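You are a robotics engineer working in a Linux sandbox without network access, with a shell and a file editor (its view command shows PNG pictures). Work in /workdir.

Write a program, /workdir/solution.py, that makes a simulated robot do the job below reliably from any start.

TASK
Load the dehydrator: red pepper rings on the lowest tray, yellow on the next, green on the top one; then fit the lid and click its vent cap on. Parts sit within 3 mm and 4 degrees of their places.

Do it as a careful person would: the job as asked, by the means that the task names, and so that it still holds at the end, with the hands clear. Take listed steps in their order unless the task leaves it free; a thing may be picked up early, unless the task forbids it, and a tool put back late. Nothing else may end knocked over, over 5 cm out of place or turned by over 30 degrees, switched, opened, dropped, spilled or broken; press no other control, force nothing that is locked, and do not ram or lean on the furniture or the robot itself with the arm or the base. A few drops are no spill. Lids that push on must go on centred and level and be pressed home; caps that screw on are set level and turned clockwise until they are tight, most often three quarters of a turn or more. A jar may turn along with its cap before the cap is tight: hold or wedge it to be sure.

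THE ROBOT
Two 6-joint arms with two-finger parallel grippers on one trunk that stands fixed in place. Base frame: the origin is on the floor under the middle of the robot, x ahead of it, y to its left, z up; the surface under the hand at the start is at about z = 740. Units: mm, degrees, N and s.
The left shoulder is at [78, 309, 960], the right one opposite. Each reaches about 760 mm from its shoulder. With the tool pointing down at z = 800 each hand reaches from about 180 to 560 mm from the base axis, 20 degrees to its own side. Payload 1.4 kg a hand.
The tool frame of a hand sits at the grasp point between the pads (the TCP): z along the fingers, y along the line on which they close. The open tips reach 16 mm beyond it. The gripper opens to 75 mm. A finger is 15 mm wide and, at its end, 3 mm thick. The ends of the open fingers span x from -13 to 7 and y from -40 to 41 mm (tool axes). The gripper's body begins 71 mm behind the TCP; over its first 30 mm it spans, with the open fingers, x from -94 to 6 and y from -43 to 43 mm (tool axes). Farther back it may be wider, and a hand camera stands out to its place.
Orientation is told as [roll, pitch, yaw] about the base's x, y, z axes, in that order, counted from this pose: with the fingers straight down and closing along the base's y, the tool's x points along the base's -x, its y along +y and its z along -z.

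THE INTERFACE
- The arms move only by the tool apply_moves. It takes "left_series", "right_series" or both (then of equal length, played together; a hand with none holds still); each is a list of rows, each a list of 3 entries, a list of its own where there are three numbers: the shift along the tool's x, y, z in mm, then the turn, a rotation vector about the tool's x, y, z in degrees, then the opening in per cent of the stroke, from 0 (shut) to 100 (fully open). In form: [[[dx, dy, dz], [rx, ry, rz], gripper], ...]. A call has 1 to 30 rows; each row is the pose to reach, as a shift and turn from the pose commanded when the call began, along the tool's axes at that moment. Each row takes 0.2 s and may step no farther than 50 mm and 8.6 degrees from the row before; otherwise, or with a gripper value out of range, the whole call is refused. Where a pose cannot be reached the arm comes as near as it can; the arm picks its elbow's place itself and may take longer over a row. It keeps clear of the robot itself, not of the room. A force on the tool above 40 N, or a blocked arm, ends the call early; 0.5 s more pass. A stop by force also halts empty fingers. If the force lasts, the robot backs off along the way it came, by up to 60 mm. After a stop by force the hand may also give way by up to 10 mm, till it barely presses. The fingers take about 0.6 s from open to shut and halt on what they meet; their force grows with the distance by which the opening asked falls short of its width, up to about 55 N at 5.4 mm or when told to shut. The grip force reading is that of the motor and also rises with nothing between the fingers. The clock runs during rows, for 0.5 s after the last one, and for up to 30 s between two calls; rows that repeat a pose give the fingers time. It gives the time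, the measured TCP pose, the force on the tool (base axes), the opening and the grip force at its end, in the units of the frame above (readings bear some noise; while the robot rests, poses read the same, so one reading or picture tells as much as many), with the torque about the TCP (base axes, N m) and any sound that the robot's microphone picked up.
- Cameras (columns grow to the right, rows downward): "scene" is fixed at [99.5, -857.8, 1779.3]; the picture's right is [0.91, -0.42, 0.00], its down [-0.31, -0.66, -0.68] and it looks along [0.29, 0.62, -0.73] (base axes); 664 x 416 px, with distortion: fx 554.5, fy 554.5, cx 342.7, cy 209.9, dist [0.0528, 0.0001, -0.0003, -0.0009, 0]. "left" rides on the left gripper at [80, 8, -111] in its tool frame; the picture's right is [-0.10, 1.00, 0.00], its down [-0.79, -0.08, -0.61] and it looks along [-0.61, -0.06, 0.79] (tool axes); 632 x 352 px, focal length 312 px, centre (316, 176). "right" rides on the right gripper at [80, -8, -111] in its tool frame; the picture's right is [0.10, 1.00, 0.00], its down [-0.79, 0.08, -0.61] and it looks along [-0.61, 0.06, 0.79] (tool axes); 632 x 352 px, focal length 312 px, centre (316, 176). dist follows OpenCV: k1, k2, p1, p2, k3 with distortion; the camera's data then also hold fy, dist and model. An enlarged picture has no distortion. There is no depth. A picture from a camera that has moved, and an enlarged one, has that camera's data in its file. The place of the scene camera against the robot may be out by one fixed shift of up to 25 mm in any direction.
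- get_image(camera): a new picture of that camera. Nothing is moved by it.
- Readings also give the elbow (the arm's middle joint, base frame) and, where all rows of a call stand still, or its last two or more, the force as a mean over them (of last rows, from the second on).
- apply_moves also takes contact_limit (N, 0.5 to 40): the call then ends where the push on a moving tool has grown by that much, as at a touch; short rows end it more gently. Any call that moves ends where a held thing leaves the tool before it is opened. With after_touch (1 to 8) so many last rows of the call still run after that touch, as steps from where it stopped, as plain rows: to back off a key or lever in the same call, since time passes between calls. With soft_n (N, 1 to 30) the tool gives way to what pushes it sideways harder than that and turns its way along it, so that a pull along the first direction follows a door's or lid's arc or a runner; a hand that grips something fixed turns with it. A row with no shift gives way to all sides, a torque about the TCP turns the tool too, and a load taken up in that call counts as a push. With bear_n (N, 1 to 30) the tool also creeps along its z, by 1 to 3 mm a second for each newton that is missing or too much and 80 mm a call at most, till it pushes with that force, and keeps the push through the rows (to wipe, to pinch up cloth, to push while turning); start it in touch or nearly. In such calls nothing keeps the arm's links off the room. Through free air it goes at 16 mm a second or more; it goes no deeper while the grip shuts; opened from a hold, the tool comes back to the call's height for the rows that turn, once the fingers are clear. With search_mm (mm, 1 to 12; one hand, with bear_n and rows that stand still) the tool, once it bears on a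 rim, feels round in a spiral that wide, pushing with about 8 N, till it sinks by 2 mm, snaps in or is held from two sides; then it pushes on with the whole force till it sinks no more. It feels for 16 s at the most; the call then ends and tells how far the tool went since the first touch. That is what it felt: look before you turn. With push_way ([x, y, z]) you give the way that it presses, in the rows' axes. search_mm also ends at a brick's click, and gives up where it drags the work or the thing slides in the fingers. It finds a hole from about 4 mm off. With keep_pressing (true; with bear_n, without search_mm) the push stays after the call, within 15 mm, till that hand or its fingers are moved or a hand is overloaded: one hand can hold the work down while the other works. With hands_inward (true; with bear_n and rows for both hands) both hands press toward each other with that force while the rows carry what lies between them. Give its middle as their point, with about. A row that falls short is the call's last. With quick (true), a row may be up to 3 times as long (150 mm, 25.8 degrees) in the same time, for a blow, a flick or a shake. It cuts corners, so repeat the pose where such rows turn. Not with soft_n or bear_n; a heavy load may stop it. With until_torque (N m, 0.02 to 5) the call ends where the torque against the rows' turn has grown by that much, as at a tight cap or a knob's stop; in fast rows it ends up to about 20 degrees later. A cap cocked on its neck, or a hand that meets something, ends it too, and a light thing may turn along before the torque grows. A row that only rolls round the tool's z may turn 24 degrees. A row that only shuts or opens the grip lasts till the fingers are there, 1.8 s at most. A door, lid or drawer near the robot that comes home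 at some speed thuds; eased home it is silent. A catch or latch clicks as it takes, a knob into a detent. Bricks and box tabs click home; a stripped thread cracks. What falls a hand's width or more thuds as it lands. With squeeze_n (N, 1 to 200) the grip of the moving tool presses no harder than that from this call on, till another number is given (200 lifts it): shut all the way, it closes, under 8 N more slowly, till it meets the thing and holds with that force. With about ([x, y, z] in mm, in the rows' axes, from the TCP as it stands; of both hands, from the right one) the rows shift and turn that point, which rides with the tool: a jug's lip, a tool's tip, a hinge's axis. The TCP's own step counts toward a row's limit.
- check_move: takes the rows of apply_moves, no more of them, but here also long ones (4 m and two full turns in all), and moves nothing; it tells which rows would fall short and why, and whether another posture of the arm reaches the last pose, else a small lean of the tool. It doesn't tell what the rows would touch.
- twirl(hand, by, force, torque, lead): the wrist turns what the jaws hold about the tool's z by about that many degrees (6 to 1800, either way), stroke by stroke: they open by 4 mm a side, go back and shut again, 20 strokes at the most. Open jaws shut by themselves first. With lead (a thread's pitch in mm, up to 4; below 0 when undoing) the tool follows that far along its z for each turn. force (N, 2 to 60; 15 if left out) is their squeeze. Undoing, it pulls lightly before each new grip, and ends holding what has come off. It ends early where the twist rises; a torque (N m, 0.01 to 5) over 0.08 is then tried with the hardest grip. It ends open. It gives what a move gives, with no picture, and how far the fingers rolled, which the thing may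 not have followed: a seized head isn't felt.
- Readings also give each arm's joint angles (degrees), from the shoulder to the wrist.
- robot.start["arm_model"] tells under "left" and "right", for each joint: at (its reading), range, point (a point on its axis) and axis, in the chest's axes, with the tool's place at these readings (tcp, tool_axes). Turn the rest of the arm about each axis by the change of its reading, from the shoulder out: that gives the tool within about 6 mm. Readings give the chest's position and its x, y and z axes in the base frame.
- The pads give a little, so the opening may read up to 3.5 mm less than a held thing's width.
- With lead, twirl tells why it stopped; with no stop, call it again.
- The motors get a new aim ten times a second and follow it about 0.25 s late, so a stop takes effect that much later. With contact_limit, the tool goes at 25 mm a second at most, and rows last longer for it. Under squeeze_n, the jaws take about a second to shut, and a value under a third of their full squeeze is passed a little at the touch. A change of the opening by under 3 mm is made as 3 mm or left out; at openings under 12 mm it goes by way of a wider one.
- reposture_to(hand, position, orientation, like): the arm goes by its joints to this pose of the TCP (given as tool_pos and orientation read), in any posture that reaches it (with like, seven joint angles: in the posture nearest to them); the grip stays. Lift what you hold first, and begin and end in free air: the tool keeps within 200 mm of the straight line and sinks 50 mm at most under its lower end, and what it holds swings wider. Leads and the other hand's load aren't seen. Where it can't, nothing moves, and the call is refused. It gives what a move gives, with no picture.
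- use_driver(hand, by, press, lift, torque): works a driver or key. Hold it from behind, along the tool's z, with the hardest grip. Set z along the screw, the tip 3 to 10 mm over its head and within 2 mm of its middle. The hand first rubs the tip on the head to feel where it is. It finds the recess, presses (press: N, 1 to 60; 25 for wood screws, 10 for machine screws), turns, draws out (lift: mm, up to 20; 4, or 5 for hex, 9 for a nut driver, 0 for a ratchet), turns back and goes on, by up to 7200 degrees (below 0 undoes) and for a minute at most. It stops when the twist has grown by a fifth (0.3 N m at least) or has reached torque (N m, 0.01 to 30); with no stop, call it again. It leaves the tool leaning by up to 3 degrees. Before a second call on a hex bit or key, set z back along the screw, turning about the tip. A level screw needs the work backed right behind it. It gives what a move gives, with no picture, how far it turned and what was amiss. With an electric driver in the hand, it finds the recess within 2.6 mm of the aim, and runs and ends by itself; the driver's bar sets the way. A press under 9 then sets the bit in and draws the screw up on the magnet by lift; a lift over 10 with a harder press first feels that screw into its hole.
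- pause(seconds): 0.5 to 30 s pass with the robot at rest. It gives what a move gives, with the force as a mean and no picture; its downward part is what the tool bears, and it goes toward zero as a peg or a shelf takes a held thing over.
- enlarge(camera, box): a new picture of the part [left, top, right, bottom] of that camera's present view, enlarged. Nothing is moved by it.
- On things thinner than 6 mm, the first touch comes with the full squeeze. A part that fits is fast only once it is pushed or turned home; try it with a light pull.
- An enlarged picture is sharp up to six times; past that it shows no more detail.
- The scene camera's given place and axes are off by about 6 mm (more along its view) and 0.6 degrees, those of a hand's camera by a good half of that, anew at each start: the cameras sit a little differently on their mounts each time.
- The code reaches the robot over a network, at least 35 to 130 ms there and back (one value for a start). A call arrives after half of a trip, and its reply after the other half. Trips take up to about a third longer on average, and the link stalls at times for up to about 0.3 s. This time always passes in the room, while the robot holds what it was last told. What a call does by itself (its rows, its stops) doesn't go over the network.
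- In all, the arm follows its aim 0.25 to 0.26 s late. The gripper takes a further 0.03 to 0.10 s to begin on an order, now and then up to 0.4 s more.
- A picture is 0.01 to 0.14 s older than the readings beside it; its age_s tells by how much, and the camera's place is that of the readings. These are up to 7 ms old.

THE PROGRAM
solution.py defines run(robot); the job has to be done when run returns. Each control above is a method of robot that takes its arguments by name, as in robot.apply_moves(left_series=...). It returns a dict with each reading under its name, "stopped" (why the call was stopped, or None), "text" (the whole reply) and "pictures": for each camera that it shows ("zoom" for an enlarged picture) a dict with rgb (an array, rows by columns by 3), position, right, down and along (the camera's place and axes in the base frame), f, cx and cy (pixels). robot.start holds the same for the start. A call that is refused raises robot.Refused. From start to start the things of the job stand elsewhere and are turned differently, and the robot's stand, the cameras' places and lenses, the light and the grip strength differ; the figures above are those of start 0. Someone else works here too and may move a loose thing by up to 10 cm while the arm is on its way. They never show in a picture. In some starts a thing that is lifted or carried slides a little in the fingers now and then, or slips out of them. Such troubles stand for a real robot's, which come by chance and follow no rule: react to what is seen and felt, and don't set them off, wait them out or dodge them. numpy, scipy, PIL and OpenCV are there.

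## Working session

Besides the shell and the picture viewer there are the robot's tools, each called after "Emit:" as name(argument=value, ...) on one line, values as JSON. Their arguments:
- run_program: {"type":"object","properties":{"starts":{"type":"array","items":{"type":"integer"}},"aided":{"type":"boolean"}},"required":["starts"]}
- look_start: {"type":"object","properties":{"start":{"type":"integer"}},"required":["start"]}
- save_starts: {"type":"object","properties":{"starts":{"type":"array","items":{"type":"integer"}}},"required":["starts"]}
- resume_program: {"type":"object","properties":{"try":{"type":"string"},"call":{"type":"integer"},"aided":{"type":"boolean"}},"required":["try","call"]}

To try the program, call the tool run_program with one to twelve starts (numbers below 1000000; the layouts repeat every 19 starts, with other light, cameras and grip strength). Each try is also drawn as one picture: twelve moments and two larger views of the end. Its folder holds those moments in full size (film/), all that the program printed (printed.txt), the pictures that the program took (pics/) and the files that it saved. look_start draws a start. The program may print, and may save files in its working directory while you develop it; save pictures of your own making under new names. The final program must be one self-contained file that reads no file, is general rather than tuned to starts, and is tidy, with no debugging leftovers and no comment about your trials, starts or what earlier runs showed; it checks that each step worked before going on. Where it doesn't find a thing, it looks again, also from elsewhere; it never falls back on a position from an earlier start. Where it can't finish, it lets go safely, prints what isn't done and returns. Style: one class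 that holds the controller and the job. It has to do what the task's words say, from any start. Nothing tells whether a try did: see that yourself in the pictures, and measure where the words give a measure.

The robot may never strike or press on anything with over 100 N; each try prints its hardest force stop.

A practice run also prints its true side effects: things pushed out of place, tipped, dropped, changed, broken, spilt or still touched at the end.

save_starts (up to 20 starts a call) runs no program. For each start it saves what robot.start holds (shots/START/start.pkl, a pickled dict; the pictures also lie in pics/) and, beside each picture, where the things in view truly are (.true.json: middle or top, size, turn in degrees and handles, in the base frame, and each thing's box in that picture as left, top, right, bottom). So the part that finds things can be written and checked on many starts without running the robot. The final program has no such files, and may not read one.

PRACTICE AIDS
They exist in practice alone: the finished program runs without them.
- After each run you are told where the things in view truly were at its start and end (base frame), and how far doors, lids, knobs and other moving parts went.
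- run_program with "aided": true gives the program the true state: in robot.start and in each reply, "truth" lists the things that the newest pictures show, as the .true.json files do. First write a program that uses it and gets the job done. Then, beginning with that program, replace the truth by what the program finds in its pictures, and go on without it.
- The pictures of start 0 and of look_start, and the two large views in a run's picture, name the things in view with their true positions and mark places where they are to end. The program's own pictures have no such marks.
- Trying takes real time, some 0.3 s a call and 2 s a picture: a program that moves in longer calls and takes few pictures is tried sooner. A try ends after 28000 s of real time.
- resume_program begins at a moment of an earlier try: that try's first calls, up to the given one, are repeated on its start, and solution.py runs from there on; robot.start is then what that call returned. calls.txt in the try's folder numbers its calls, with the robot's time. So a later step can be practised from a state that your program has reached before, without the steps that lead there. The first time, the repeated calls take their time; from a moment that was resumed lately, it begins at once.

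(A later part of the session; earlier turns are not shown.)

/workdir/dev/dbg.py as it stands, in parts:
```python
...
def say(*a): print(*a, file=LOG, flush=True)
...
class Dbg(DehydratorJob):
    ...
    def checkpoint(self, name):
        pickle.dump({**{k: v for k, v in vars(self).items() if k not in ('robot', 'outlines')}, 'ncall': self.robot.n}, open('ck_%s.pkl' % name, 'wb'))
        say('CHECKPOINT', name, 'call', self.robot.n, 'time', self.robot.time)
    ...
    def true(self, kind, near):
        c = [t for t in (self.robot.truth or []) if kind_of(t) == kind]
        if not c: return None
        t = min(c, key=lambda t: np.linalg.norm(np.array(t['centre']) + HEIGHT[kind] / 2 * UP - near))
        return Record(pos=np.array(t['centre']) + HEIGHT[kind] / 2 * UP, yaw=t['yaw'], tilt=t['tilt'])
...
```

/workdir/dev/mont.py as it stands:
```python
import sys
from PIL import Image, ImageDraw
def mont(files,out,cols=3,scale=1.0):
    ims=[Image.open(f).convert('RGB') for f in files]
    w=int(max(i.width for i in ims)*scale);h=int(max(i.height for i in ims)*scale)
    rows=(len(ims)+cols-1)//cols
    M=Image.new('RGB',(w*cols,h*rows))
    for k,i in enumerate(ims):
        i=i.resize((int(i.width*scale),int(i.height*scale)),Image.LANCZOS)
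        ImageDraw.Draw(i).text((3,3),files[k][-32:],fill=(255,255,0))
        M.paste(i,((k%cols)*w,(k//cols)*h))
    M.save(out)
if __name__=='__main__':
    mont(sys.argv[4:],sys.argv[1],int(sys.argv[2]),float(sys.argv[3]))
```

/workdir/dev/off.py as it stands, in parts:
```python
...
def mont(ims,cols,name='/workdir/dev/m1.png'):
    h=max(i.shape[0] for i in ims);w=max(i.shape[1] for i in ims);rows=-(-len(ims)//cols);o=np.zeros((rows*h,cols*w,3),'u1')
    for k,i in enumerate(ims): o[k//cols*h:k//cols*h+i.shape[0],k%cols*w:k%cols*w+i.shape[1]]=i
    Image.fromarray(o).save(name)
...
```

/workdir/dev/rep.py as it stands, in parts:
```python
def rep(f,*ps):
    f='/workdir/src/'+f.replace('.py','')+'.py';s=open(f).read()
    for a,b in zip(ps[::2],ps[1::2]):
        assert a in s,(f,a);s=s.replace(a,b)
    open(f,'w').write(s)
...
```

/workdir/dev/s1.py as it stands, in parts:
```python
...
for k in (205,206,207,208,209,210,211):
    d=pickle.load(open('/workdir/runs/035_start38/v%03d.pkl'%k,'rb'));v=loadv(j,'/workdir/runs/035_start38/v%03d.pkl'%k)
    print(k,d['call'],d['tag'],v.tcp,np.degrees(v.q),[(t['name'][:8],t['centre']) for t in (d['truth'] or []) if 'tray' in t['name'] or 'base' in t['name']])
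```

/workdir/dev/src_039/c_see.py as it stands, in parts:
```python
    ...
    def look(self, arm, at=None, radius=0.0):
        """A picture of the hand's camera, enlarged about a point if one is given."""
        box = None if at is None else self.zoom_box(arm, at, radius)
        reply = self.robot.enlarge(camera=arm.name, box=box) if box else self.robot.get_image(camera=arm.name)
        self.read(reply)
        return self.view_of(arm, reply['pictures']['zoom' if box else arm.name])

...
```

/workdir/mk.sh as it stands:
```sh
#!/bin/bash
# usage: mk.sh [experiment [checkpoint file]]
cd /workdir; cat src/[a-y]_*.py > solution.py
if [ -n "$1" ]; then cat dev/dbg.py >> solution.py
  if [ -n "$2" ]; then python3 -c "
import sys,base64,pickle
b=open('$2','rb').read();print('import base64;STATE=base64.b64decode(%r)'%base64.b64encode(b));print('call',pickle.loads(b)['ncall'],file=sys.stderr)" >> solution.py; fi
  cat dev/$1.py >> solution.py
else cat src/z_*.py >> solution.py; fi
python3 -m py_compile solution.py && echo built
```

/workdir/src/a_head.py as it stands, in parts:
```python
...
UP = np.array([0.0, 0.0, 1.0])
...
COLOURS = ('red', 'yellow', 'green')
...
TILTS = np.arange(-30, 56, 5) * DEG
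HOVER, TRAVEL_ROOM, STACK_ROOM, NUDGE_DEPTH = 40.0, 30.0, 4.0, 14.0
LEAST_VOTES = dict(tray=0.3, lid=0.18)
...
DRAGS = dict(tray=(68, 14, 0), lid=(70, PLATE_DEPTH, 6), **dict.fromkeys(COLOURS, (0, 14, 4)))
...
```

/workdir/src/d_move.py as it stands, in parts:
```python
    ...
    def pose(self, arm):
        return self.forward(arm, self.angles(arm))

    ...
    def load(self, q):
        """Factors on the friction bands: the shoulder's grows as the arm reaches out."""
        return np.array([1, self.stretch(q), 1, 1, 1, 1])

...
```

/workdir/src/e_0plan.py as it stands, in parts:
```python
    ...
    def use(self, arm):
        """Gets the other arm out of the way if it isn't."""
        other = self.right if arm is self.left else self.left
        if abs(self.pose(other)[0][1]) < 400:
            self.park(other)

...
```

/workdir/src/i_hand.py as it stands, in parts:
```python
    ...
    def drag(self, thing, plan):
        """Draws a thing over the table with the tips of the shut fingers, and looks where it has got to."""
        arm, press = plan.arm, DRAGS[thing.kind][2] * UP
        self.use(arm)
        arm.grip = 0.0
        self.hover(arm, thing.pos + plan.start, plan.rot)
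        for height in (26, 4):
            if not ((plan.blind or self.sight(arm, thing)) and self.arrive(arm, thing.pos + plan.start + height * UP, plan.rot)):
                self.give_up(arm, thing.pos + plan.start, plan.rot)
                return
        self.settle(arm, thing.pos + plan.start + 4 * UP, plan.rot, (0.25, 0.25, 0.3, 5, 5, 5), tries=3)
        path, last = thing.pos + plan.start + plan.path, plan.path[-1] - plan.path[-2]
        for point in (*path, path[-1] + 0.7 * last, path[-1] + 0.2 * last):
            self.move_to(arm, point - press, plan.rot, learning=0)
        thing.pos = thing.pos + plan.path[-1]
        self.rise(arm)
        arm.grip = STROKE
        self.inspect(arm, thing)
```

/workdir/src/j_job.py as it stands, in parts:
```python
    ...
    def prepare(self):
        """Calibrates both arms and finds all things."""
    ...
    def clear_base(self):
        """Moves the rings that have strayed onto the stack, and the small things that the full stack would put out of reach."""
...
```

View /workdir/dev/m1.png

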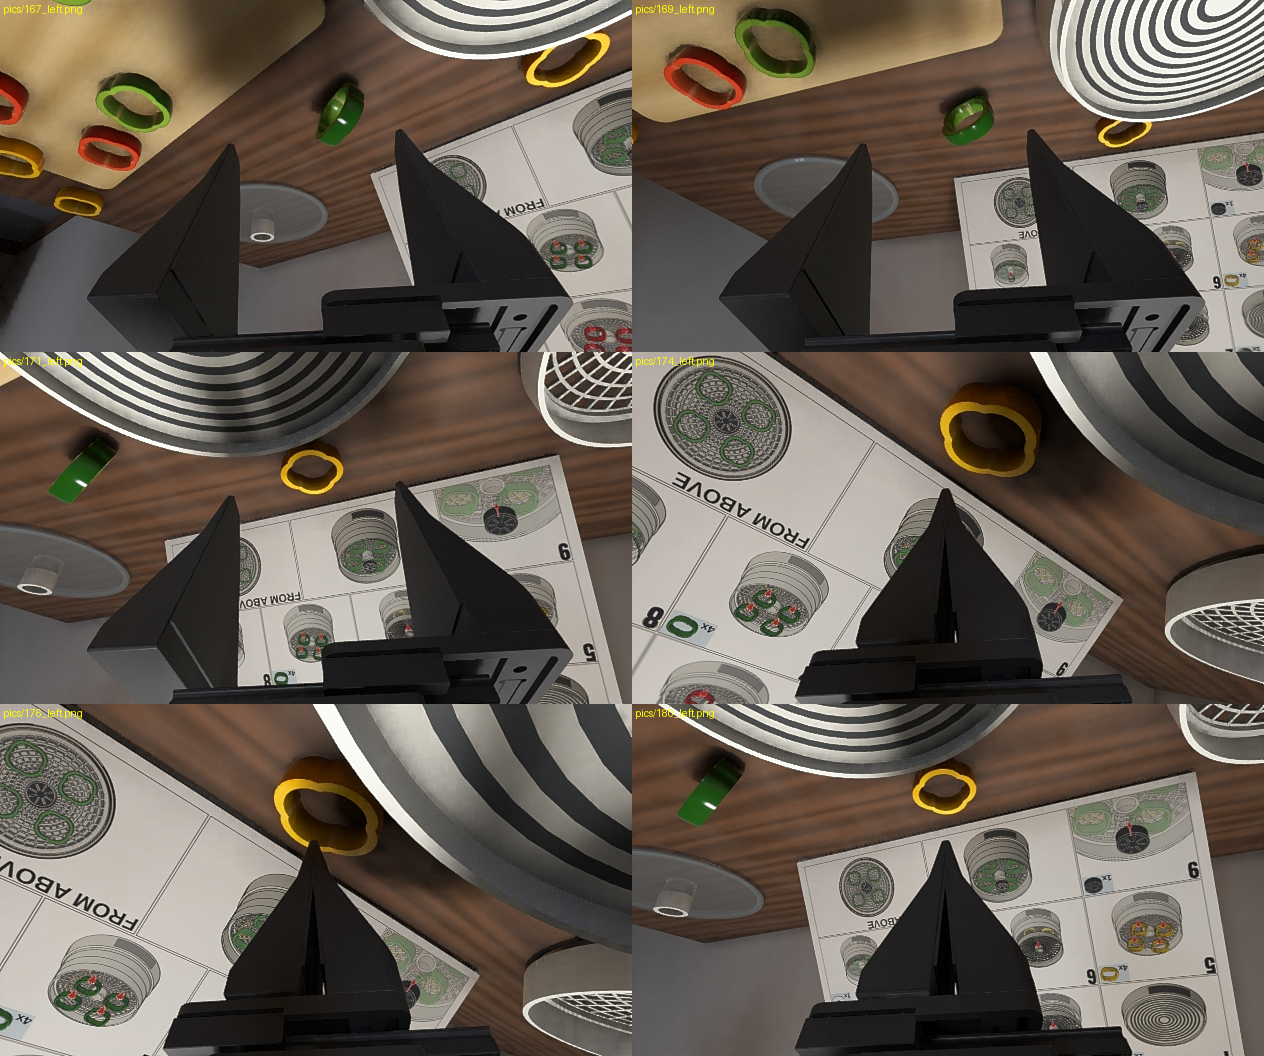

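```bash
cd /workdir; cat > dev/fin.py <<'E'
# fin.py RUN: crops of the last film frame about the dehydrator
import sys,glob,json,numpy as np,cv2
from PIL import Image,ImageDraw
ims=[]
for R in sorted(glob.glob(f'/workdir/runs/{sys.argv[1]}*')):
    f=sorted(glob.glob(R+'/film/*.png'))[-1];im=Image.open(f).convert('RGB')
    s=im.width/664
    c=im.crop((int(230*s),int(20*s),int(430*s),int(220*s))).resize((320,320),Image.LANCZOS)
    ImageDraw.Draw(c).text((3,3),R[-12:],fill=(255,255,0));ims.append(c)
M=Image.new('RGB',(320*4,320*((len(ims)+3)//4)))
for k,c in enumerate(ims): M.paste(c,(k%4*320,k//4*320))
M.save('/workdir/dev/m1.png')
E
python3 dev/fin.py 042; cat dev/dbg.py; cat dev/full.py; cat dev/off.py
```

```text
# ======== development only
import pickle, time, os
from PIL import Image
np.set_printoptions(precision=2, suppress=True, linewidth=200)
LOG = open('log.txt', 'w')
def say(*a): print(*a, file=LOG, flush=True)
def kind_of(t):
    n = t['name']; return ([k for k in COUNT if k in n.split()[-1] or (k in COLOURS and n.startswith(k))] + [''])[0]
class Spy:
    limit = 1350
    def __init__(s, r, n=0): s.r = r; s.start = r.start; s.Refused = r.Refused; s.n = n; s.pics = 0; s.last = r.start; s.truth = r.start.get('truth'); s.time = 0
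    def __getattr__(s, k):
        f = getattr(s.r, k)
        def call(**kw):
            s.n += 1; out = f(**kw); s.last = out; s.time = out.get('time_s', s.time)
            if out.get('truth'): s.truth = out['truth']
            if s.n == s.limit: raise Trouble('call limit')
            for a in ('left', 'right'):
                F = np.linalg.norm(out.get(a + '_wrist_force', 0))
                if F > 22 and k == 'apply_moves' and a + '_series' in kw: say('    force', s.n, a, np.array(out[a + '_wrist_force']), 'joints', out.get(a + '_joint angles'))
            if out.get('stopped'): say('  !! STOPPED', s.n, k, out['stopped'])
            extra = [l for l in out.get('text', '').split('\n') if l.strip() and not l.startswith(('left_', 'right_', 'chest', 'time', 'head pan'))]
            if k in ('apply_moves', 'pause') and (ALLTEXT or any(w in out.get('text', '') for w in ('as far as', 'sound', 'heard', 'click', 'thud'))): say('  !! TEXT', s.n, k, extra)
            return out
        return call
class Dbg(DehydratorJob):
    tag = ''
    def __init__(self, robot, state=None):
        if state is None: super().__init__(Spy(robot)); return
        d = pickle.loads(state); self.snapped = False; self.gauge = None; self.drift = np.zeros(3); self.table = np.array([[170, -340], [860, 870.]]); vars(self).update(d); [(vars(a).setdefault("failures", []), vars(a).setdefault("calibrated", True)) for a in self.arms]; self.robot = Spy(robot, d['ncall'])
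        if self.gauge and hasattr(self.gauge, 'axis'): self.gauge.foot = self.gauge.axis
        self.outlines = {kind: self.outline(kind) for kind in COUNT}
    def checkpoint(self, name):
        pickle.dump({**{k: v for k, v in vars(self).items() if k not in ('robot', 'outlines')}, 'ncall': self.robot.n}, open('ck_%s.pkl' % name, 'wb'))
        say('CHECKPOINT', name, 'call', self.robot.n, 'time', self.robot.time)
    def view_of(self, arm, picture):
        v = super().view_of(arm, picture); r = self.robot; r.pics += 1; v.id = r.pics
        pickle.dump(dict(pic={k: x for k, x in picture.items() if k != 'rgb'}, png=cv2.imencode('.png', picture['rgb'])[1],
                         arm=Record(**{k: x for k, x in vars(arm).items() if k not in ('sights',)}), nsights=int(arm.calibrated),
                         things=self.things, stack=self.stack, board=self.board,
                         truth=r.last.get('truth'), tag=self.tag, call=r.n), open('v%03d.pkl' % r.pics, 'wb'))
        return v
    def true(self, kind, near):
        c = [t for t in (self.robot.truth or []) if kind_of(t) == kind]
        if not c: return None
        t = min(c, key=lambda t: np.linalg.norm(np.array(t['centre']) + HEIGHT[kind] / 2 * UP - near))
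        return Record(pos=np.array(t['centre']) + HEIGHT[kind] / 2 * UP, yaw=t['yaw'], tilt=t['tilt'])
    def show(self, t):
        return '%s %s yaw %.1f lean %.1f' % (t.kind, t.pos.round(1), self.heading(self.level(t.rot)[:, 0]) / DEG, self.lean(t.rot) / DEG)
    def locate(self, view, thing, reach, *a, **k):
        f = super().locate(view, thing, reach, *a, **k); self.last_fit = f; return f
    def refit(self, view, thing, *a, **k):
        p0 = thing.pos; ok = super().refit(view, thing, *a, **k); f = self.last_fit; t = self.true(thing.kind, thing.pos)
        say('   refit v%d' % view.id, self.show(thing), 'd', (f.pos - p0).round(1), 'm %.2f s %.2f' % (f.match, f.shown), '' if ok else 'FAIL', t and ('| true %s %s %s' % (t.pos, t.yaw, t.tilt)) or '')
        return ok
    def settle(self, arm, pos, rot, *a, **k):
        n = self.robot.n; m = super().settle(arm, pos, rot, *a, **k)
        say('   settle', m, 'moves', (self.pose(arm)[0] - pos).round(1), (self.vector(self.pose(arm)[1] @ rot.T) / DEG).round(1)); return m
    def set_grip(self, arm, opening, **k):
        super().set_grip(arm, opening, **k); say('   grip', self.robot.n, opening, '->', arm.opening, self.robot.last.get(arm.name + '_grip_force'))
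    def follow(self, arm, path, *a, **kw):
        q0 = self.angles(arm); ok = super().follow(arm, path, *a, **kw)
        prev = path[-2] if len(path) > 1 else q0
        if VERBOSE or not ok: say('    mv', self.robot.n, arm.name[0], 'dq', ((path[-1] - prev) / DEG).round(1), 'err', (self.angles(arm) - path[-1]) / DEG, 'xyz', (self.pose(arm)[0] - self.forward(arm, path[-1])[0]).round(1), '' if ok else 'FAIL')
        return ok
def _trace(name):
    f = getattr(DehydratorJob, name)
    def g(self, *a, **k):
        say('>' + name, self.robot.n, *[self.show(x) if hasattr(x, 'kind') else getattr(x, 'name', x if isinstance(x, str) else 'cost %.1f tilt %.0f' % (x.cost, np.arccos(-x.rot[2, 2]) / DEG) if hasattr(x, 'cost') else '') for x in a])
        self.tag = name; r = f(self, *a, **k)
        if name in ('take', 'inspect', 'seat', 'guide', 'click_on', 'rehearse', 'relay', 'set_down', 'in_place') and not r: say('<' + name, 'FAILED')
        if name in ('add_part', 'add_rings', 'clear_base'): self.checkpoint('%d_%s' % (len(self.stack), name))
        if name == 'survey': self.checkpoint('survey'); say('table', self.table.ravel(), 'card', self.card_foot, 'board', self.board.round().ravel()); [say('  thing', self.show(t)) for t in self.things]
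        if name == 'measure_drift': t = self.true(self.stack[-1].kind, self.stack[-1].pos); b = self.true('base', self.base.pos); say('<drift', self.stack[-1].kind, self.drift[:2], t and b and (t.pos - b.pos)[:2])
        if name == 'check_rings': say('<check_rings empty', len(r))
        return r
    setattr(Dbg, name, g)
for _n in 'nudge measure_drift in_place take inspect seat guide click_on relay drag set_down set_aside check_rings check_part rehearse survey add_part add_rings clear_base'.split(): _trace(_n)
VERBOSE = False
ALLTEXT = False
STATE = None
def run(robot):
    x = Dbg(robot); x.work(); say('END', x.robot.n, x.robot.time, time.process_time())
import sys,pickle,glob,json,time,numpy as np
from PIL import Image
np.set_printoptions(precision=2,suppress=True,linewidth=170)
def build(names):
    g={};exec(compile(''.join(open(f'/workdir/src/{n}.py').read() for n in names),'core','exec'),g);return g
import cv2
def draw(j,v,things,sc=1,crop=None):
    im=cv2.resize(np.clip(255*(np.maximum(v.rgb,0)/255)**.7,0,255).astype('u1'),None,fx=sc,fy=sc,interpolation=cv2.INTER_CUBIC)
    m=cv2.resize(v.free,None,fx=sc,fy=sc)<.5;im[m,2]=np.minimum(im[m,2].astype(int)+50,255)
    for t in things:
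        if t is None: continue
        if isinstance(t,np.ndarray): cv2.circle(im,tuple(((j.project(v,t)+.5)*sc).astype(int)),3,(255,0,255),-1);continue
        S=j.in_sight(v,t,j.outlines[t.kind])
        for p in j.project(v,t.pos+S[:,:3]@t.rot.T): cv2.circle(im,tuple(np.round((p+.5)*sc-.5).astype(int)),0,(0,255,255),-1)
        p=j.project(v,t.pos)*sc;cv2.putText(im,'%s %.2f %.2f'%(t.kind[0],getattr(t,'match',0),getattr(t,'shown',0)),(int(p[0])-20,int(p[1])),0,.35,(255,255,255))
    return im
def mont(ims,cols,name='/workdir/dev/m1.png'):
    h=max(i.shape[0] for i in ims);w=max(i.shape[1] for i in ims);rows=-(-len(ims)//cols);o=np.zeros((rows*h,cols*w,3),'u1')
    for k,i in enumerate(ims): o[k//cols*h:k//cols*h+i.shape[0],k%cols*w:k%cols*w+i.shape[1]]=i
    Image.fromarray(o).save(name)
def offline(extra=()):
    import os
    g=build(sorted(f[:-3] for f in os.listdir('/workdir/src') if f.endswith('.py')));C=g['DehydratorJob'];j=C.__new__(C)
    j.outlines={k:j.outline(k) for k in g['COUNT']};j.things=[];return g,j
def loadv(j,f,errors=None,white=None):
    d=pickle.load(open(f,'rb'));a=d['arm'];a.calibrated=bool(d['nsights']);a.held=None;a.shift=getattr(a,'shift',np.zeros(3))
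    if errors is not None: a.errors=errors;a.calibrated=True
    if white is not None: a.white=white
    v=j.view_of(a,dict(d['pic'],rgb=cv2.imdecode(d['png'],1)));v.tag=d['tag'];v.truth=d['truth'];v.file=f;v.call=d['call'];return v
```

View /workdir/dev/m1.png

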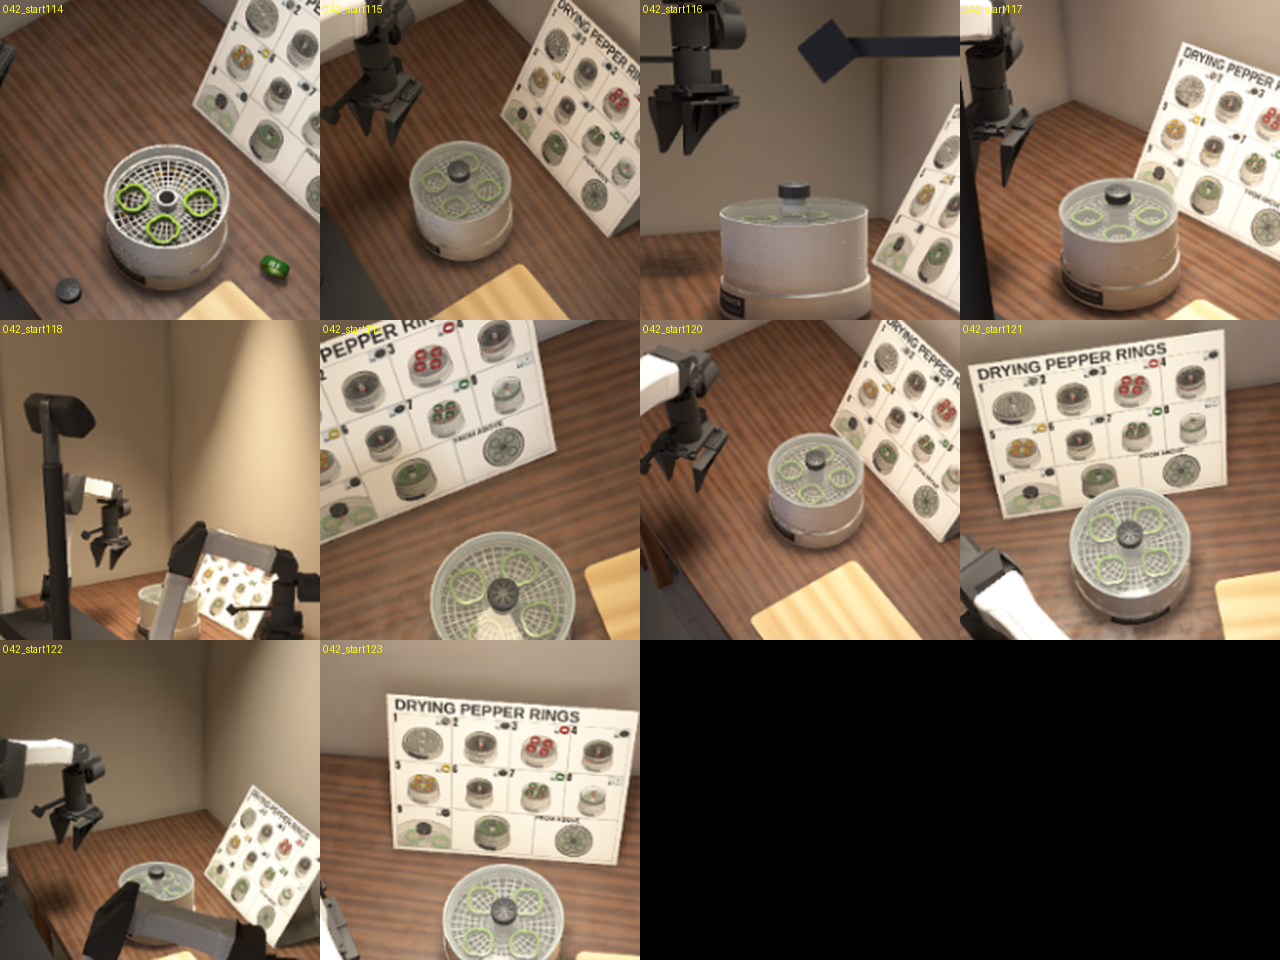

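```bash
cd /workdir; cat > dev/drg.py <<'E'
class X(Dbg):
    dragging = None
    def drag(self, thing, plan):
        self.dragging = thing
        say('PLAN', plan.arm.name, 'tool z', plan.rot[:, 2], 'x', plan.rot[:, 0], 'start', plan.start, 'path', plan.path[-1], 'cost', plan.cost, 'blind', plan.blind)
        super().drag(thing, plan); self.dragging = None
    def move_to(self, arm, pos, rot, *a, **k):
        ok = super().move_to(arm, pos, rot, *a, **k)
        if self.dragging is not None:
            v = self.look(arm); p, r = self.pose(arm); tip = p + 16 * r[:, 2]
            t = self.true(self.dragging.kind, tip)
            say('  step v%d' % v.id, self.robot.n, 'goal', (pos + 16 * rot[:, 2]).round(1), 'tip', tip.round(1), 'ring', t and (t.pos, t.tilt, t.yaw), ok)
        return ok
def run(robot):
    x = X(robot); x.prepare(); x.checkpoint('prep'); x.clear_base(); say('END')
E
./mk.sh drg; cd runs/042_start118; python3 ../../dev/mont.py /workdir/dev/m1.png 2 0.7 $(ls pics/*.png | sed 's/pics\///' | sort -n | tail -4 | sed 's/^/pics\//')
```

```text
built
```

View /workdir/dev/m1.png

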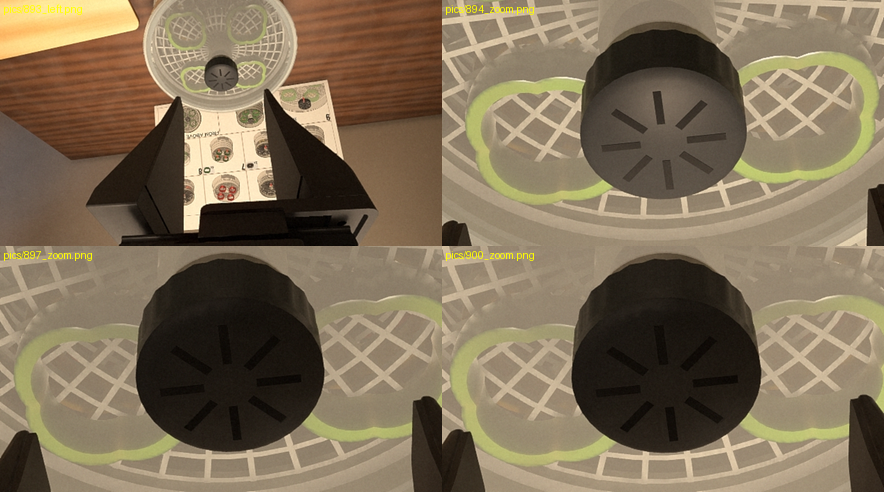

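Emit:
run_program(starts=[114,95], aided=true)

```text
start 114: the program ran to its end; ended at 413 s after 180 calls; force stops 0; side effects: none; picture: runs/043_start114/film.png
truly, at the start (base frame, mm): dehydrator base middle [513.0, 168.0, 771.0], turned -90.0 degrees; drying tray middle [374.0, 406.0, 757.0], turned -4.0 degrees; red pepper ring middle [420.0, -213.0, 758.0], turned 95.0 degrees; red pepper ring middle [327.0, -104.0, 758.0], turned 25.0 degrees; red pepper ring middle [515.0, -211.0, 758.0], turned -164.0 degrees; red pepper ring middle [331.0, 30.0, 758.0], turned -35.0 degrees; drying tray middle [408.0, 646.0, 757.0], turned 7.0 degrees; yellow pepper ring middle [684.0, 164.0, 748.0], turned 42.0 degrees; yellow pepper ring middle [459.0, -300.0, 758.0], turned -155.0 degrees; yellow pepper ring middle [376.0, -375.0, 748.0], turned -81.0 degrees; yellow pepper ring middle [546.0, -372.0, 748.0], turned -77.0 degrees; drying tray middle [619.0, 422.0, 757.0], turned 5.0 degrees; green pepper ring middle [683.0, 56.0, 748.0], turned -60.0 degrees; green pepper ring middle [333.0, -275.0, 758.0], turned 35.0 degrees; green pepper ring middle [413.0, -58.0, 758.0], turned 1.0 degrees; green pepper ring middle [500.0, -133.0, 758.0], turned 165.0 degrees
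truly, at the end (base frame, mm): dehydrator base middle [513.0, 168.0, 771.0], turned -90.0 degrees; drying tray middle [374.0, 406.0, 757.0], turned -4.0 degrees; red pepper ring middle [420.0, -213.0, 758.0], turned 95.0 degrees; red pepper ring middle [327.0, -104.0, 758.0], turned 25.0 degrees; red pepper ring middle [515.0, -211.0, 758.0], turned -164.0 degrees; red pepper ring middle [331.0, 30.0, 758.0], turned -35.0 degrees; drying tray middle [408.0, 646.0, 757.0], turned 7.0 degrees; yellow pepper ring middle [672.0, 267.0, 748.0], turned 31.0 degrees; yellow pepper ring middle [459.0, -300.0, 758.0], turned -155.0 degrees; yellow pepper ring middle [376.0, -375.0, 748.0], turned -81.0 degrees; yellow pepper ring middle [546.0, -372.0, 748.0], turned -77.0 degrees; drying tray middle [619.0, 422.0, 757.0], turned 5.0 degrees; green pepper ring middle [621.0, -16.0, 748.0], turned -77.0 degrees; green pepper ring middle [333.0, -275.0, 758.0], turned 35.0 degrees; green pepper ring middle [413.0, -58.0, 758.0], turned 1.0 degrees; green pepper ring middle [500.0, -133.0, 758.0], turned 165.0 degrees

start 95: the program ran to its end; ended at 426 s after 180 calls; force stops 0; side effects: none; picture: runs/043_start95/film.png
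truly, at the start (base frame, mm): dehydrator base middle [513.0, 168.0, 771.0], turned -90.0 degrees; drying tray middle [374.0, 406.0, 757.0], turned -4.0 degrees; red pepper ring middle [420.0, -213.0, 758.0], turned 95.0 degrees; red pepper ring middle [327.0, -104.0, 758.0], turned 25.0 degrees; red pepper ring middle [515.0, -211.0, 758.0], turned -164.0 degrees; red pepper ring middle [331.0, 30.0, 758.0], turned -35.0 degrees; drying tray middle [408.0, 646.0, 757.0], turned 7.0 degrees; yellow pepper ring middle [684.0, 164.0, 748.0], turned 42.0 degrees; yellow pepper ring middle [459.0, -300.0, 758.0], turned -155.0 degrees; yellow pepper ring middle [376.0, -375.0, 748.0], turned -81.0 degrees; yellow pepper ring middle [546.0, -372.0, 748.0], turned -77.0 degrees; drying tray middle [619.0, 422.0, 757.0], turned 5.0 degrees; green pepper ring middle [683.0, 56.0, 748.0], turned -60.0 degrees; green pepper ring middle [333.0, -275.0, 758.0], turned 35.0 degrees; green pepper ring middle [413.0, -58.0, 758.0], turned 1.0 degrees; green pepper ring middle [500.0, -133.0, 758.0], turned 165.0 degrees
truly, at the end (base frame, mm): dehydrator base middle [513.0, 168.0, 771.0], turned -90.0 degrees; drying tray middle [374.0, 406.0, 757.0], turned -4.0 degrees; red pepper ring middle [420.0, -213.0, 758.0], turned 95.0 degrees; red pepper ring middle [327.0, -104.0, 758.0], turned 25.0 degrees; red pepper ring middle [515.0, -211.0, 758.0], turned -164.0 degrees; red pepper ring middle [331.0, 30.0, 758.0], turned -35.0 degrees; drying tray middle [408.0, 646.0, 757.0], turned 7.0 degrees; yellow pepper ring middle [681.0, 276.0, 748.0], turned 61.0 degrees; yellow pepper ring middle [459.0, -300.0, 758.0], turned -155.0 degrees; yellow pepper ring middle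 [376.0, -375.0, 748.0], turned -81.0 degrees; yellow pepper ring middle [546.0, -372.0, 748.0], turned -77.0 degrees; drying tray middle [619.0, 422.0, 757.0], turned 5.0 degrees; green pepper ring middle [607.0, -19.0, 748.0], turned -76.0 degrees; green pepper ring middle [333.0, -275.0, 758.0], turned 35.0 degrees; green pepper ring middle [413.0, -58.0, 758.0], turned 1.0 degrees; green pepper ring middle [500.0, -133.0, 758.0], turned 165.0 degrees
```

```bash
cd /workdir/runs; for s in 114 95; do echo == $s; grep -E 'PLAN|step|>drag|force|FAILED' 043_start$s/log.txt | cut -c1-200; done
```

```text
== 114
PLAN left tool z [ 0.5  -0.29 -0.82] x [ 0.03  0.95 -0.31] start [-7.94  4.6   0.98] path [-91.93 -77.13   0.  ] cost 11.746723216810937 blind False
>drag 117 green [674.5  63.3 755.3] yaw 30.7 lean 1.1 cost 11.7 tilt 35
  step v50 121 goal [677.   54.  773.6] tip [681.2  52.9 775.7] ring (array([683.,  56., 756.]), 0, -60.0) True
  step v52 124 goal [679.8  59.4 749.7] tip [679.6  59.4 751.1] ring (array([683.,  56., 756.]), 0, -60.0) True
  step v53 126 goal [679.8  59.4 741.7] tip [683.1  58.1 745.7] ring (array([683.,  56., 756.]), 0, -60.0) True
  step v54 128 goal [664.5  46.5 741.7] tip [666.3  47.5 750.9] ring (array([679.,  51., 756.]), 0, -60.0) True
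  step v55 130 goal [649.1  33.7 741.7] tip [654.4  35.1 751.2] ring (array([672.,  40., 756.]), 0, -63.0) True
  step v56 132 goal [633.8  20.8 741.7] tip [641.3  20.2 754.2] ring (array([664.,  28., 756.]), 0, -66.0) True
  step v57 134 goal [618.5   8.  741.7] tip [627.6   4.3 755.7] ring (array([653.,  11., 756.]), 0, -73.0) True
  step v58 136 goal [603.2  -4.9 741.7] tip [613.7  -6.3 755.9] ring (array([642.,  -1., 756.]), 0, -77.0) True
  step v59 138 goal [587.9 -17.8 741.7] tip [595.3 -16.5 756.7] ring (array([624., -11., 756.]), 0, -79.0) True
  step v60 140 goal [577.1 -26.8 741.7] tip [593.6 -22.2 756.2] ring (array([622., -15., 756.]), 0, -78.0) True
  step v61 142 goal [584.8 -20.3 741.7] tip [594.5 -24.2 754.8] ring (array([621., -16., 756.]), 0, -77.0) True
  step v62 144 goal [594.5 -24.2 794.8] tip [598.3 -26.3 800.2] ring (array([621., -16., 756.]), 0, -77.0) True
PLAN left tool z [ 0.45 -0.36 -0.82] x [-0.43  0.72 -0.55] start [-7.14  5.77  2.4 ] path [-20.84 118.18   0.  ] cost 15.000509814663447 blind False
>drag 148 yellow [676.4 169.7 757.7] yaw -47.5 lean 1.1 cost 15.0 tilt 35
  step v66 152 goal [679.7 172.5 772.7] tip [677.8 173.3 763.6] ring (array([684., 164., 756.]), 0, 42.0) True
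  step v68 155 goal [681.  167.9 751.9] tip [679.3 168.  746.4] ring (array([683., 165., 756.]), 0, 41.0) True
  step v69 160 goal [681.  167.9 743.9] tip [685.  167.3 745.7] ring (array([683., 165., 756.]), 0, 41.0) True
  step v70 162 goal [677.5 187.6 743.9] tip [678.9 186.6 746.7] ring (array([684., 171., 756.]), 0, 41.0) True
  step v71 164 goal [674.1 207.3 743.9] tip [677.5 205.4 748.6] ring (array([684., 188., 756.]), 0, 38.0) True
  step v72 166 goal [670.6 227.  743.9] tip [673.8 225.  750.1] ring (array([683., 206., 756.]), 0, 34.0) True
  step v73 168 goal [667.1 246.7 743.9] tip [670.5 242.5 751.9] ring (array([679., 221., 756.]), 0, 33.0) True
  step v74 170 goal [663.6 266.4 743.9] tip [666.8 261.4 753.8] ring (array([678., 238., 756.]), 0, 33.0) True
  step v75 172 goal [660.2 286.1 743.9] tip [663.7 277.1 749.5] ring (array([677., 261., 774.]), 51, 29.0) True
  step v76 174 goal [657.7 299.9 743.9] tip [665.4 287.3 749.3] ring (array([680., 271., 773.]), 48, 31.0) True
  step v77 176 goal [659.5 290.1 743.9] tip [662.4 286.7 746.3] ring (array([673., 266., 768.]), 33, 29.0) True
  step v78 178 goal [662.4 286.7 786.3] tip [662.4 285.5 785.6] ring (array([672., 267., 756.]), 0, 31.0) True
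== 95
PLAN left tool z [ 0.5  -0.29 -0.82] x [ 0.03  0.95 -0.31] start [-7.94  4.6   0.98] path [-91.93 -77.13   0.  ] cost 11.770122575590534 blind False
>drag 117 green [674.5  63.2 755.2] yaw 30.9 lean 1.0 cost 11.8 tilt 35
  step v50 121 goal [678.9  53.  774.8] tip [679.5  53.6 774.8] ring (array([683.,  56., 756.]), 0, -60.0) True
  step v52 124 goal [677.1  59.8 749.2] tip [681.9  58.3 753.7] ring (array([683.,  56., 756.]), 0, -60.0) True
  step v53 127 goal [677.1  59.8 741.2] tip [676.9  60.5 745.8] ring (array([683.,  56., 756.]), 0, -60.0) True
  step v54 129 goal [661.7  47.  741.2] tip [667.9  48.4 746.8] ring (array([681.,  51., 756.]), 0, -60.0) True
  step v55 131 goal [646.4  34.1 741.2] tip [653.7  35.  750.6] ring (array([673.,  40., 756.]), 0, -63.0) True
  step v56 133 goal [631.1  21.3 741.2] tip [637.5  19.2 749.2] ring (array([657.,  22., 769.]), 36, -65.0) True
  step v57 135 goal [615.8   8.4 741.2] tip [621.9   7.5 747.1] ring (array([642.,  10., 770.]), 40, -75.0) True
  step v58 137 goal [600.5  -4.4 741.2] tip [606.7  -5.  747.3] ring (array([627.,  -3., 770.]), 40, -75.0) True
  step v59 139 goal [585.1 -17.3 741.2] tip [592.3 -19.3 747. ] ring (array([611., -18., 770.]), 41, -76.0) True
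  step v60 141 goal [574.4 -26.3 741.2] tip [578.8 -24.6 747.3] ring (array([599., -22., 770.]), 39, -74.0) True
  step v61 143 goal [582.1 -19.9 741.2] tip [587.2 -21.  747. ] ring (array([607., -19., 759.]), 7, -76.0) True
  step v62 145 goal [587.2 -21.  787. ] tip [586.9 -20.3 782.5] ring (array([607., -19., 756.]), 0, -76.0) True
PLAN left tool z [ 0.5   0.05 -0.87] x [-0.5  -0.8  -0.33] start [-7.96 -0.84  1.86] path [-20.84 118.18   0.  ] cost 11.66241171425606 blind False
>drag 149 yellow [679.9 168.7 760.7] yaw -48.3 lean 1.0 cost 11.7 tilt 30
  step v66 153 goal [680.3 173.6 771.8] tip [682.3 174.1 772.7] ring (array([684., 164., 756.]), 0, 42.0) True
  step v68 156 goal [678.6 169.9 748.9] tip [677.4 171.5 744.5] ring (array([684., 164., 756.]), 0, 42.0) True
  step v69 160 goal [678.6 169.9 740.9] tip [679.5 170.3 744. ] ring (array([684., 164., 756.]), 0, 42.0) True
  step v70 162 goal [675.1 189.6 740.9] tip [678.4 185.9 745.1] ring (array([686., 169., 756.]), 0, 42.0) True
  step v71 164 goal [671.6 209.3 740.9] tip [677.5 204.8 748.3] ring (array([687., 185., 756.]), 0, 44.0) True
  step v72 166 goal [668.2 229.  740.9] tip [675.8 224.6 750.5] ring (array([688., 201., 756.]), 0, 47.0) True
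  step v73 168 goal [664.7 248.7 740.9] tip [673.8 243.8 751.4] ring (array([688., 220., 756.]), 0, 51.0) True
  step v74 170 goal [661.2 268.4 740.9] tip [666.6 266.4 751.1] ring (array([684., 242., 756.]), 0, 55.0) True
  step v75 172 goal [657.8 288.1 740.9] tip [671.4 273.9 750.3] ring (array([688., 249., 758.]), 4, 55.0) True
  step v76 174 goal [655.3 301.9 740.9] tip [663.5 299.8 751.2] ring (array([683., 275., 756.]), 0, 60.0) True
  step v77 176 goal [657.1 292.  740.9] tip [661.4 292.5 746.2] ring (array([682., 276., 756.]), 0, 61.0) True
  step v78 178 goal [661.4 292.5 786.2] tip [663.4 292.5 786.7] ring (array([681., 276., 756.]), 0, 61.0) True
```

```bash
cd /workdir/dev; cat > t5.py <<'E'
from off import *
import sys
ims=[]
for a in sys.argv[1:]:
    r,n=a.split(':');d=pickle.load(open(glob.glob(f'/workdir/runs/{r}')[0]+'/v%03d.pkl'%int(n),'rb'))
    im=cv2.imdecode(d['png'],1);im=im[20:240,196:436];im=cv2.resize((255*(im/255.)**.6).astype('u1'),None,fx=1.3,fy=1.3,interpolation=cv2.INTER_CUBIC);cv2.putText(im,a[-12:],(3,12),0,.4,(255,255,0));ims.append(im)
mont(ims,4)
E
python3 t5.py 043_start95:{54,55,56,59} 043_start114:{55,58,74,75} 043_start114:{76,77} 043_start95:{74,75}
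```

```text
(no output)
```

View /workdir/dev/m1.png

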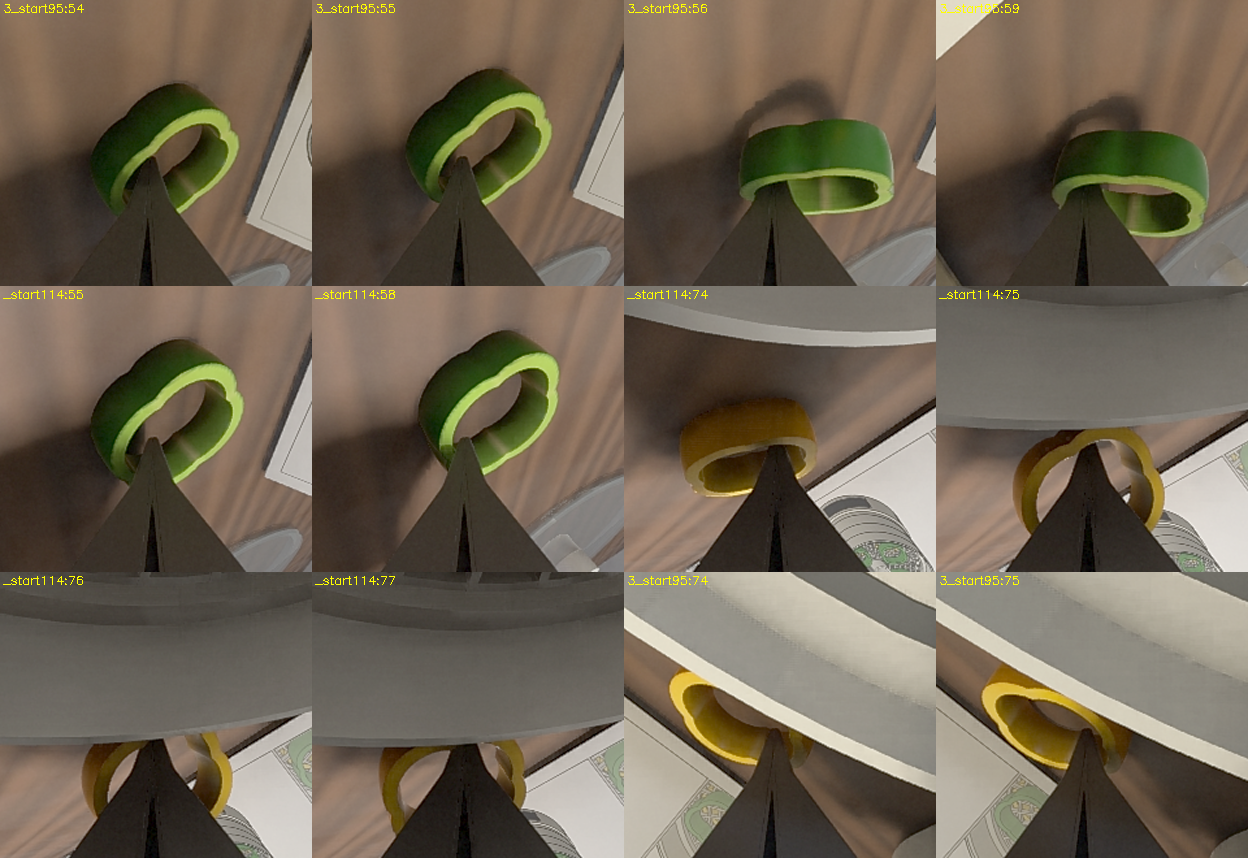

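```bash
cd /workdir/runs; grep -H '>drag' 03[4-9]*/log.txt 04[01]*/log.txt | awk '{split($1,a,"[_/]"); s=substr(a[2],6); print a[1], s, "L" s%19, $3,$4,$5,$6,$(NF-2),$NF}' | sort -k3,3 | awk '{printf "%s | ", $0} NR%2==0{print ""}'; cat ../dev/rep.py
```

```text
035 38 L0 green [675.2 62.3 755.6] 12.9 40 | 035 38 L0 yellow [678.3 168.2 758.2] 15.3 35 | 
041 57 L0 green [674.3 61.7 755.9] 12.0 35 | 034 17 L17 green [509.5 61.4 748.3] 33.3 10 | 
035 25 L6 green [679.4 343.7 754.3] 18.0 20 | 035 25 L6 green [679.8 277.1 754.6] 15.7 45 | 
035 25 L6 green [729.2 241.9 754.9] 14.6 40 | 041 63 L6 green [649. 272. 754.1] 27.7 15 | 
041 63 L6 green [677.7 343. 755.8] 33.1 30 | 041 63 L6 tray [700. 690.9 776.2] 15.0 35 | 
034 7 L7 green [ 543. -260.6 8.8 5 | 034 8 L8 green [696.4 150.4 753.9] 15.4 30 | 
def rep(f,*ps):
    f='/workdir/src/'+f.replace('.py','')+'.py';s=open(f).read()
    for a,b in zip(ps[::2],ps[1::2]):
        assert a in s,(f,a);s=s.replace(a,b)
    open(f,'w').write(s)
def meth(f,name,new):
    import re
    f='/workdir/src/'+f.replace('.py','')+'.py';s=open(f).read()
    m=re.search(r'(    @staticmethod\n)?    def %s\(.*?\n\n(?=    (def |@|# --)|\Z)'%name,s,re.S);assert m,name
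    open(f,'w').write(s[:m.start()]+(new.strip('\n')+'\n\n' if new else '')+s[m.end():])
```

```bash
cd /workdir/dev; cp -r ../src src_042; python3 - <<'E'
from rep import *
rep('i_hand','''        path, last = thing.pos + plan.start + plan.path, plan.path[-1] - plan.path[-2]
        for point in (*path, path[-1] + 0.7 * last, path[-1] + 0.2 * last):
            self.move_to(arm, point - press, plan.rot, learning=0)
''','''        for point in self.pulls(thing.kind, thing.pos + plan.start + plan.path):
            self.move_to(arm, point, plan.rot, learning=0)
''','''        arm, press = plan.arm, DRAGS[thing.kind][2] * UP
        self.use(arm)
        arm.grip = 0.0
''','''        arm = plan.arm
        self.use(arm)
        arm.grip = 0.0
''','''    def drag(self, thing, plan):''','''    @staticmethod
    def pulls(kind, path):
        """The places of the tool in a drag. A ring rears up if the fingers sink while they pull it, so they rake it along."""
        press, steps = DRAGS[kind][2] * UP, np.diff(path, axis=0)
        if kind in COLOURS:
            rakes = np.stack([path[:-1] - press, path[1:] + 0.6 * steps + RAKE_RISE * UP], 1)
            return [*rakes.reshape(-1, 3), path[-1] + RAKE_RISE * UP]
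        return np.array([*path, path[-1] + 0.7 * steps[-1], path[-1] + 0.2 * steps[-1]]) - press

    def drag(self, thing, plan):''')
rep('a_head','HOVER, TRAVEL_ROOM, STACK_ROOM, NUDGE_DEPTH = 40.0, 30.0, 4.0, 14.0','HOVER, TRAVEL_ROOM, STACK_ROOM, NUDGE_DEPTH, RAKE_RISE = 40.0, 30.0, 4.0, 14.0, 4.0')
E
cat > dragsum.sh <<'E'
#!/bin/bash
# per drag: plan and (tip z, ring tilt) at each step
for f in /workdir/runs/$1*/log.txt; do echo == $f; python3 - $f <<'P'
import sys,re
for l in open(sys.argv[1]):
    if l.startswith('PLAN'): print('\n'+re.sub(r'\s+',' ',l)[:130])
    elif l.startswith('  step'):
        n=[float(x) for x in re.findall(r'-?\d+\.?\d*',l[l.index('goal'):])]
        if len(n)>=10: print('%+.0f(%.0f)%s'%(n[5]-n[2],((n[6]-n[3])**2+(n[7]-n[4])**2)**.5,'T%d'%n[9] if n[9] else ''),end=' ')
        else: print('?',end=' ')
    elif 'force' in l or 'FAILED' in l or 'STOP' in l: print('['+l.strip()[:60]+']',end=' ')
print()
P
done
E
chmod +x dragsum.sh; cd ..; ./mk.sh drg
```

```text
built
```

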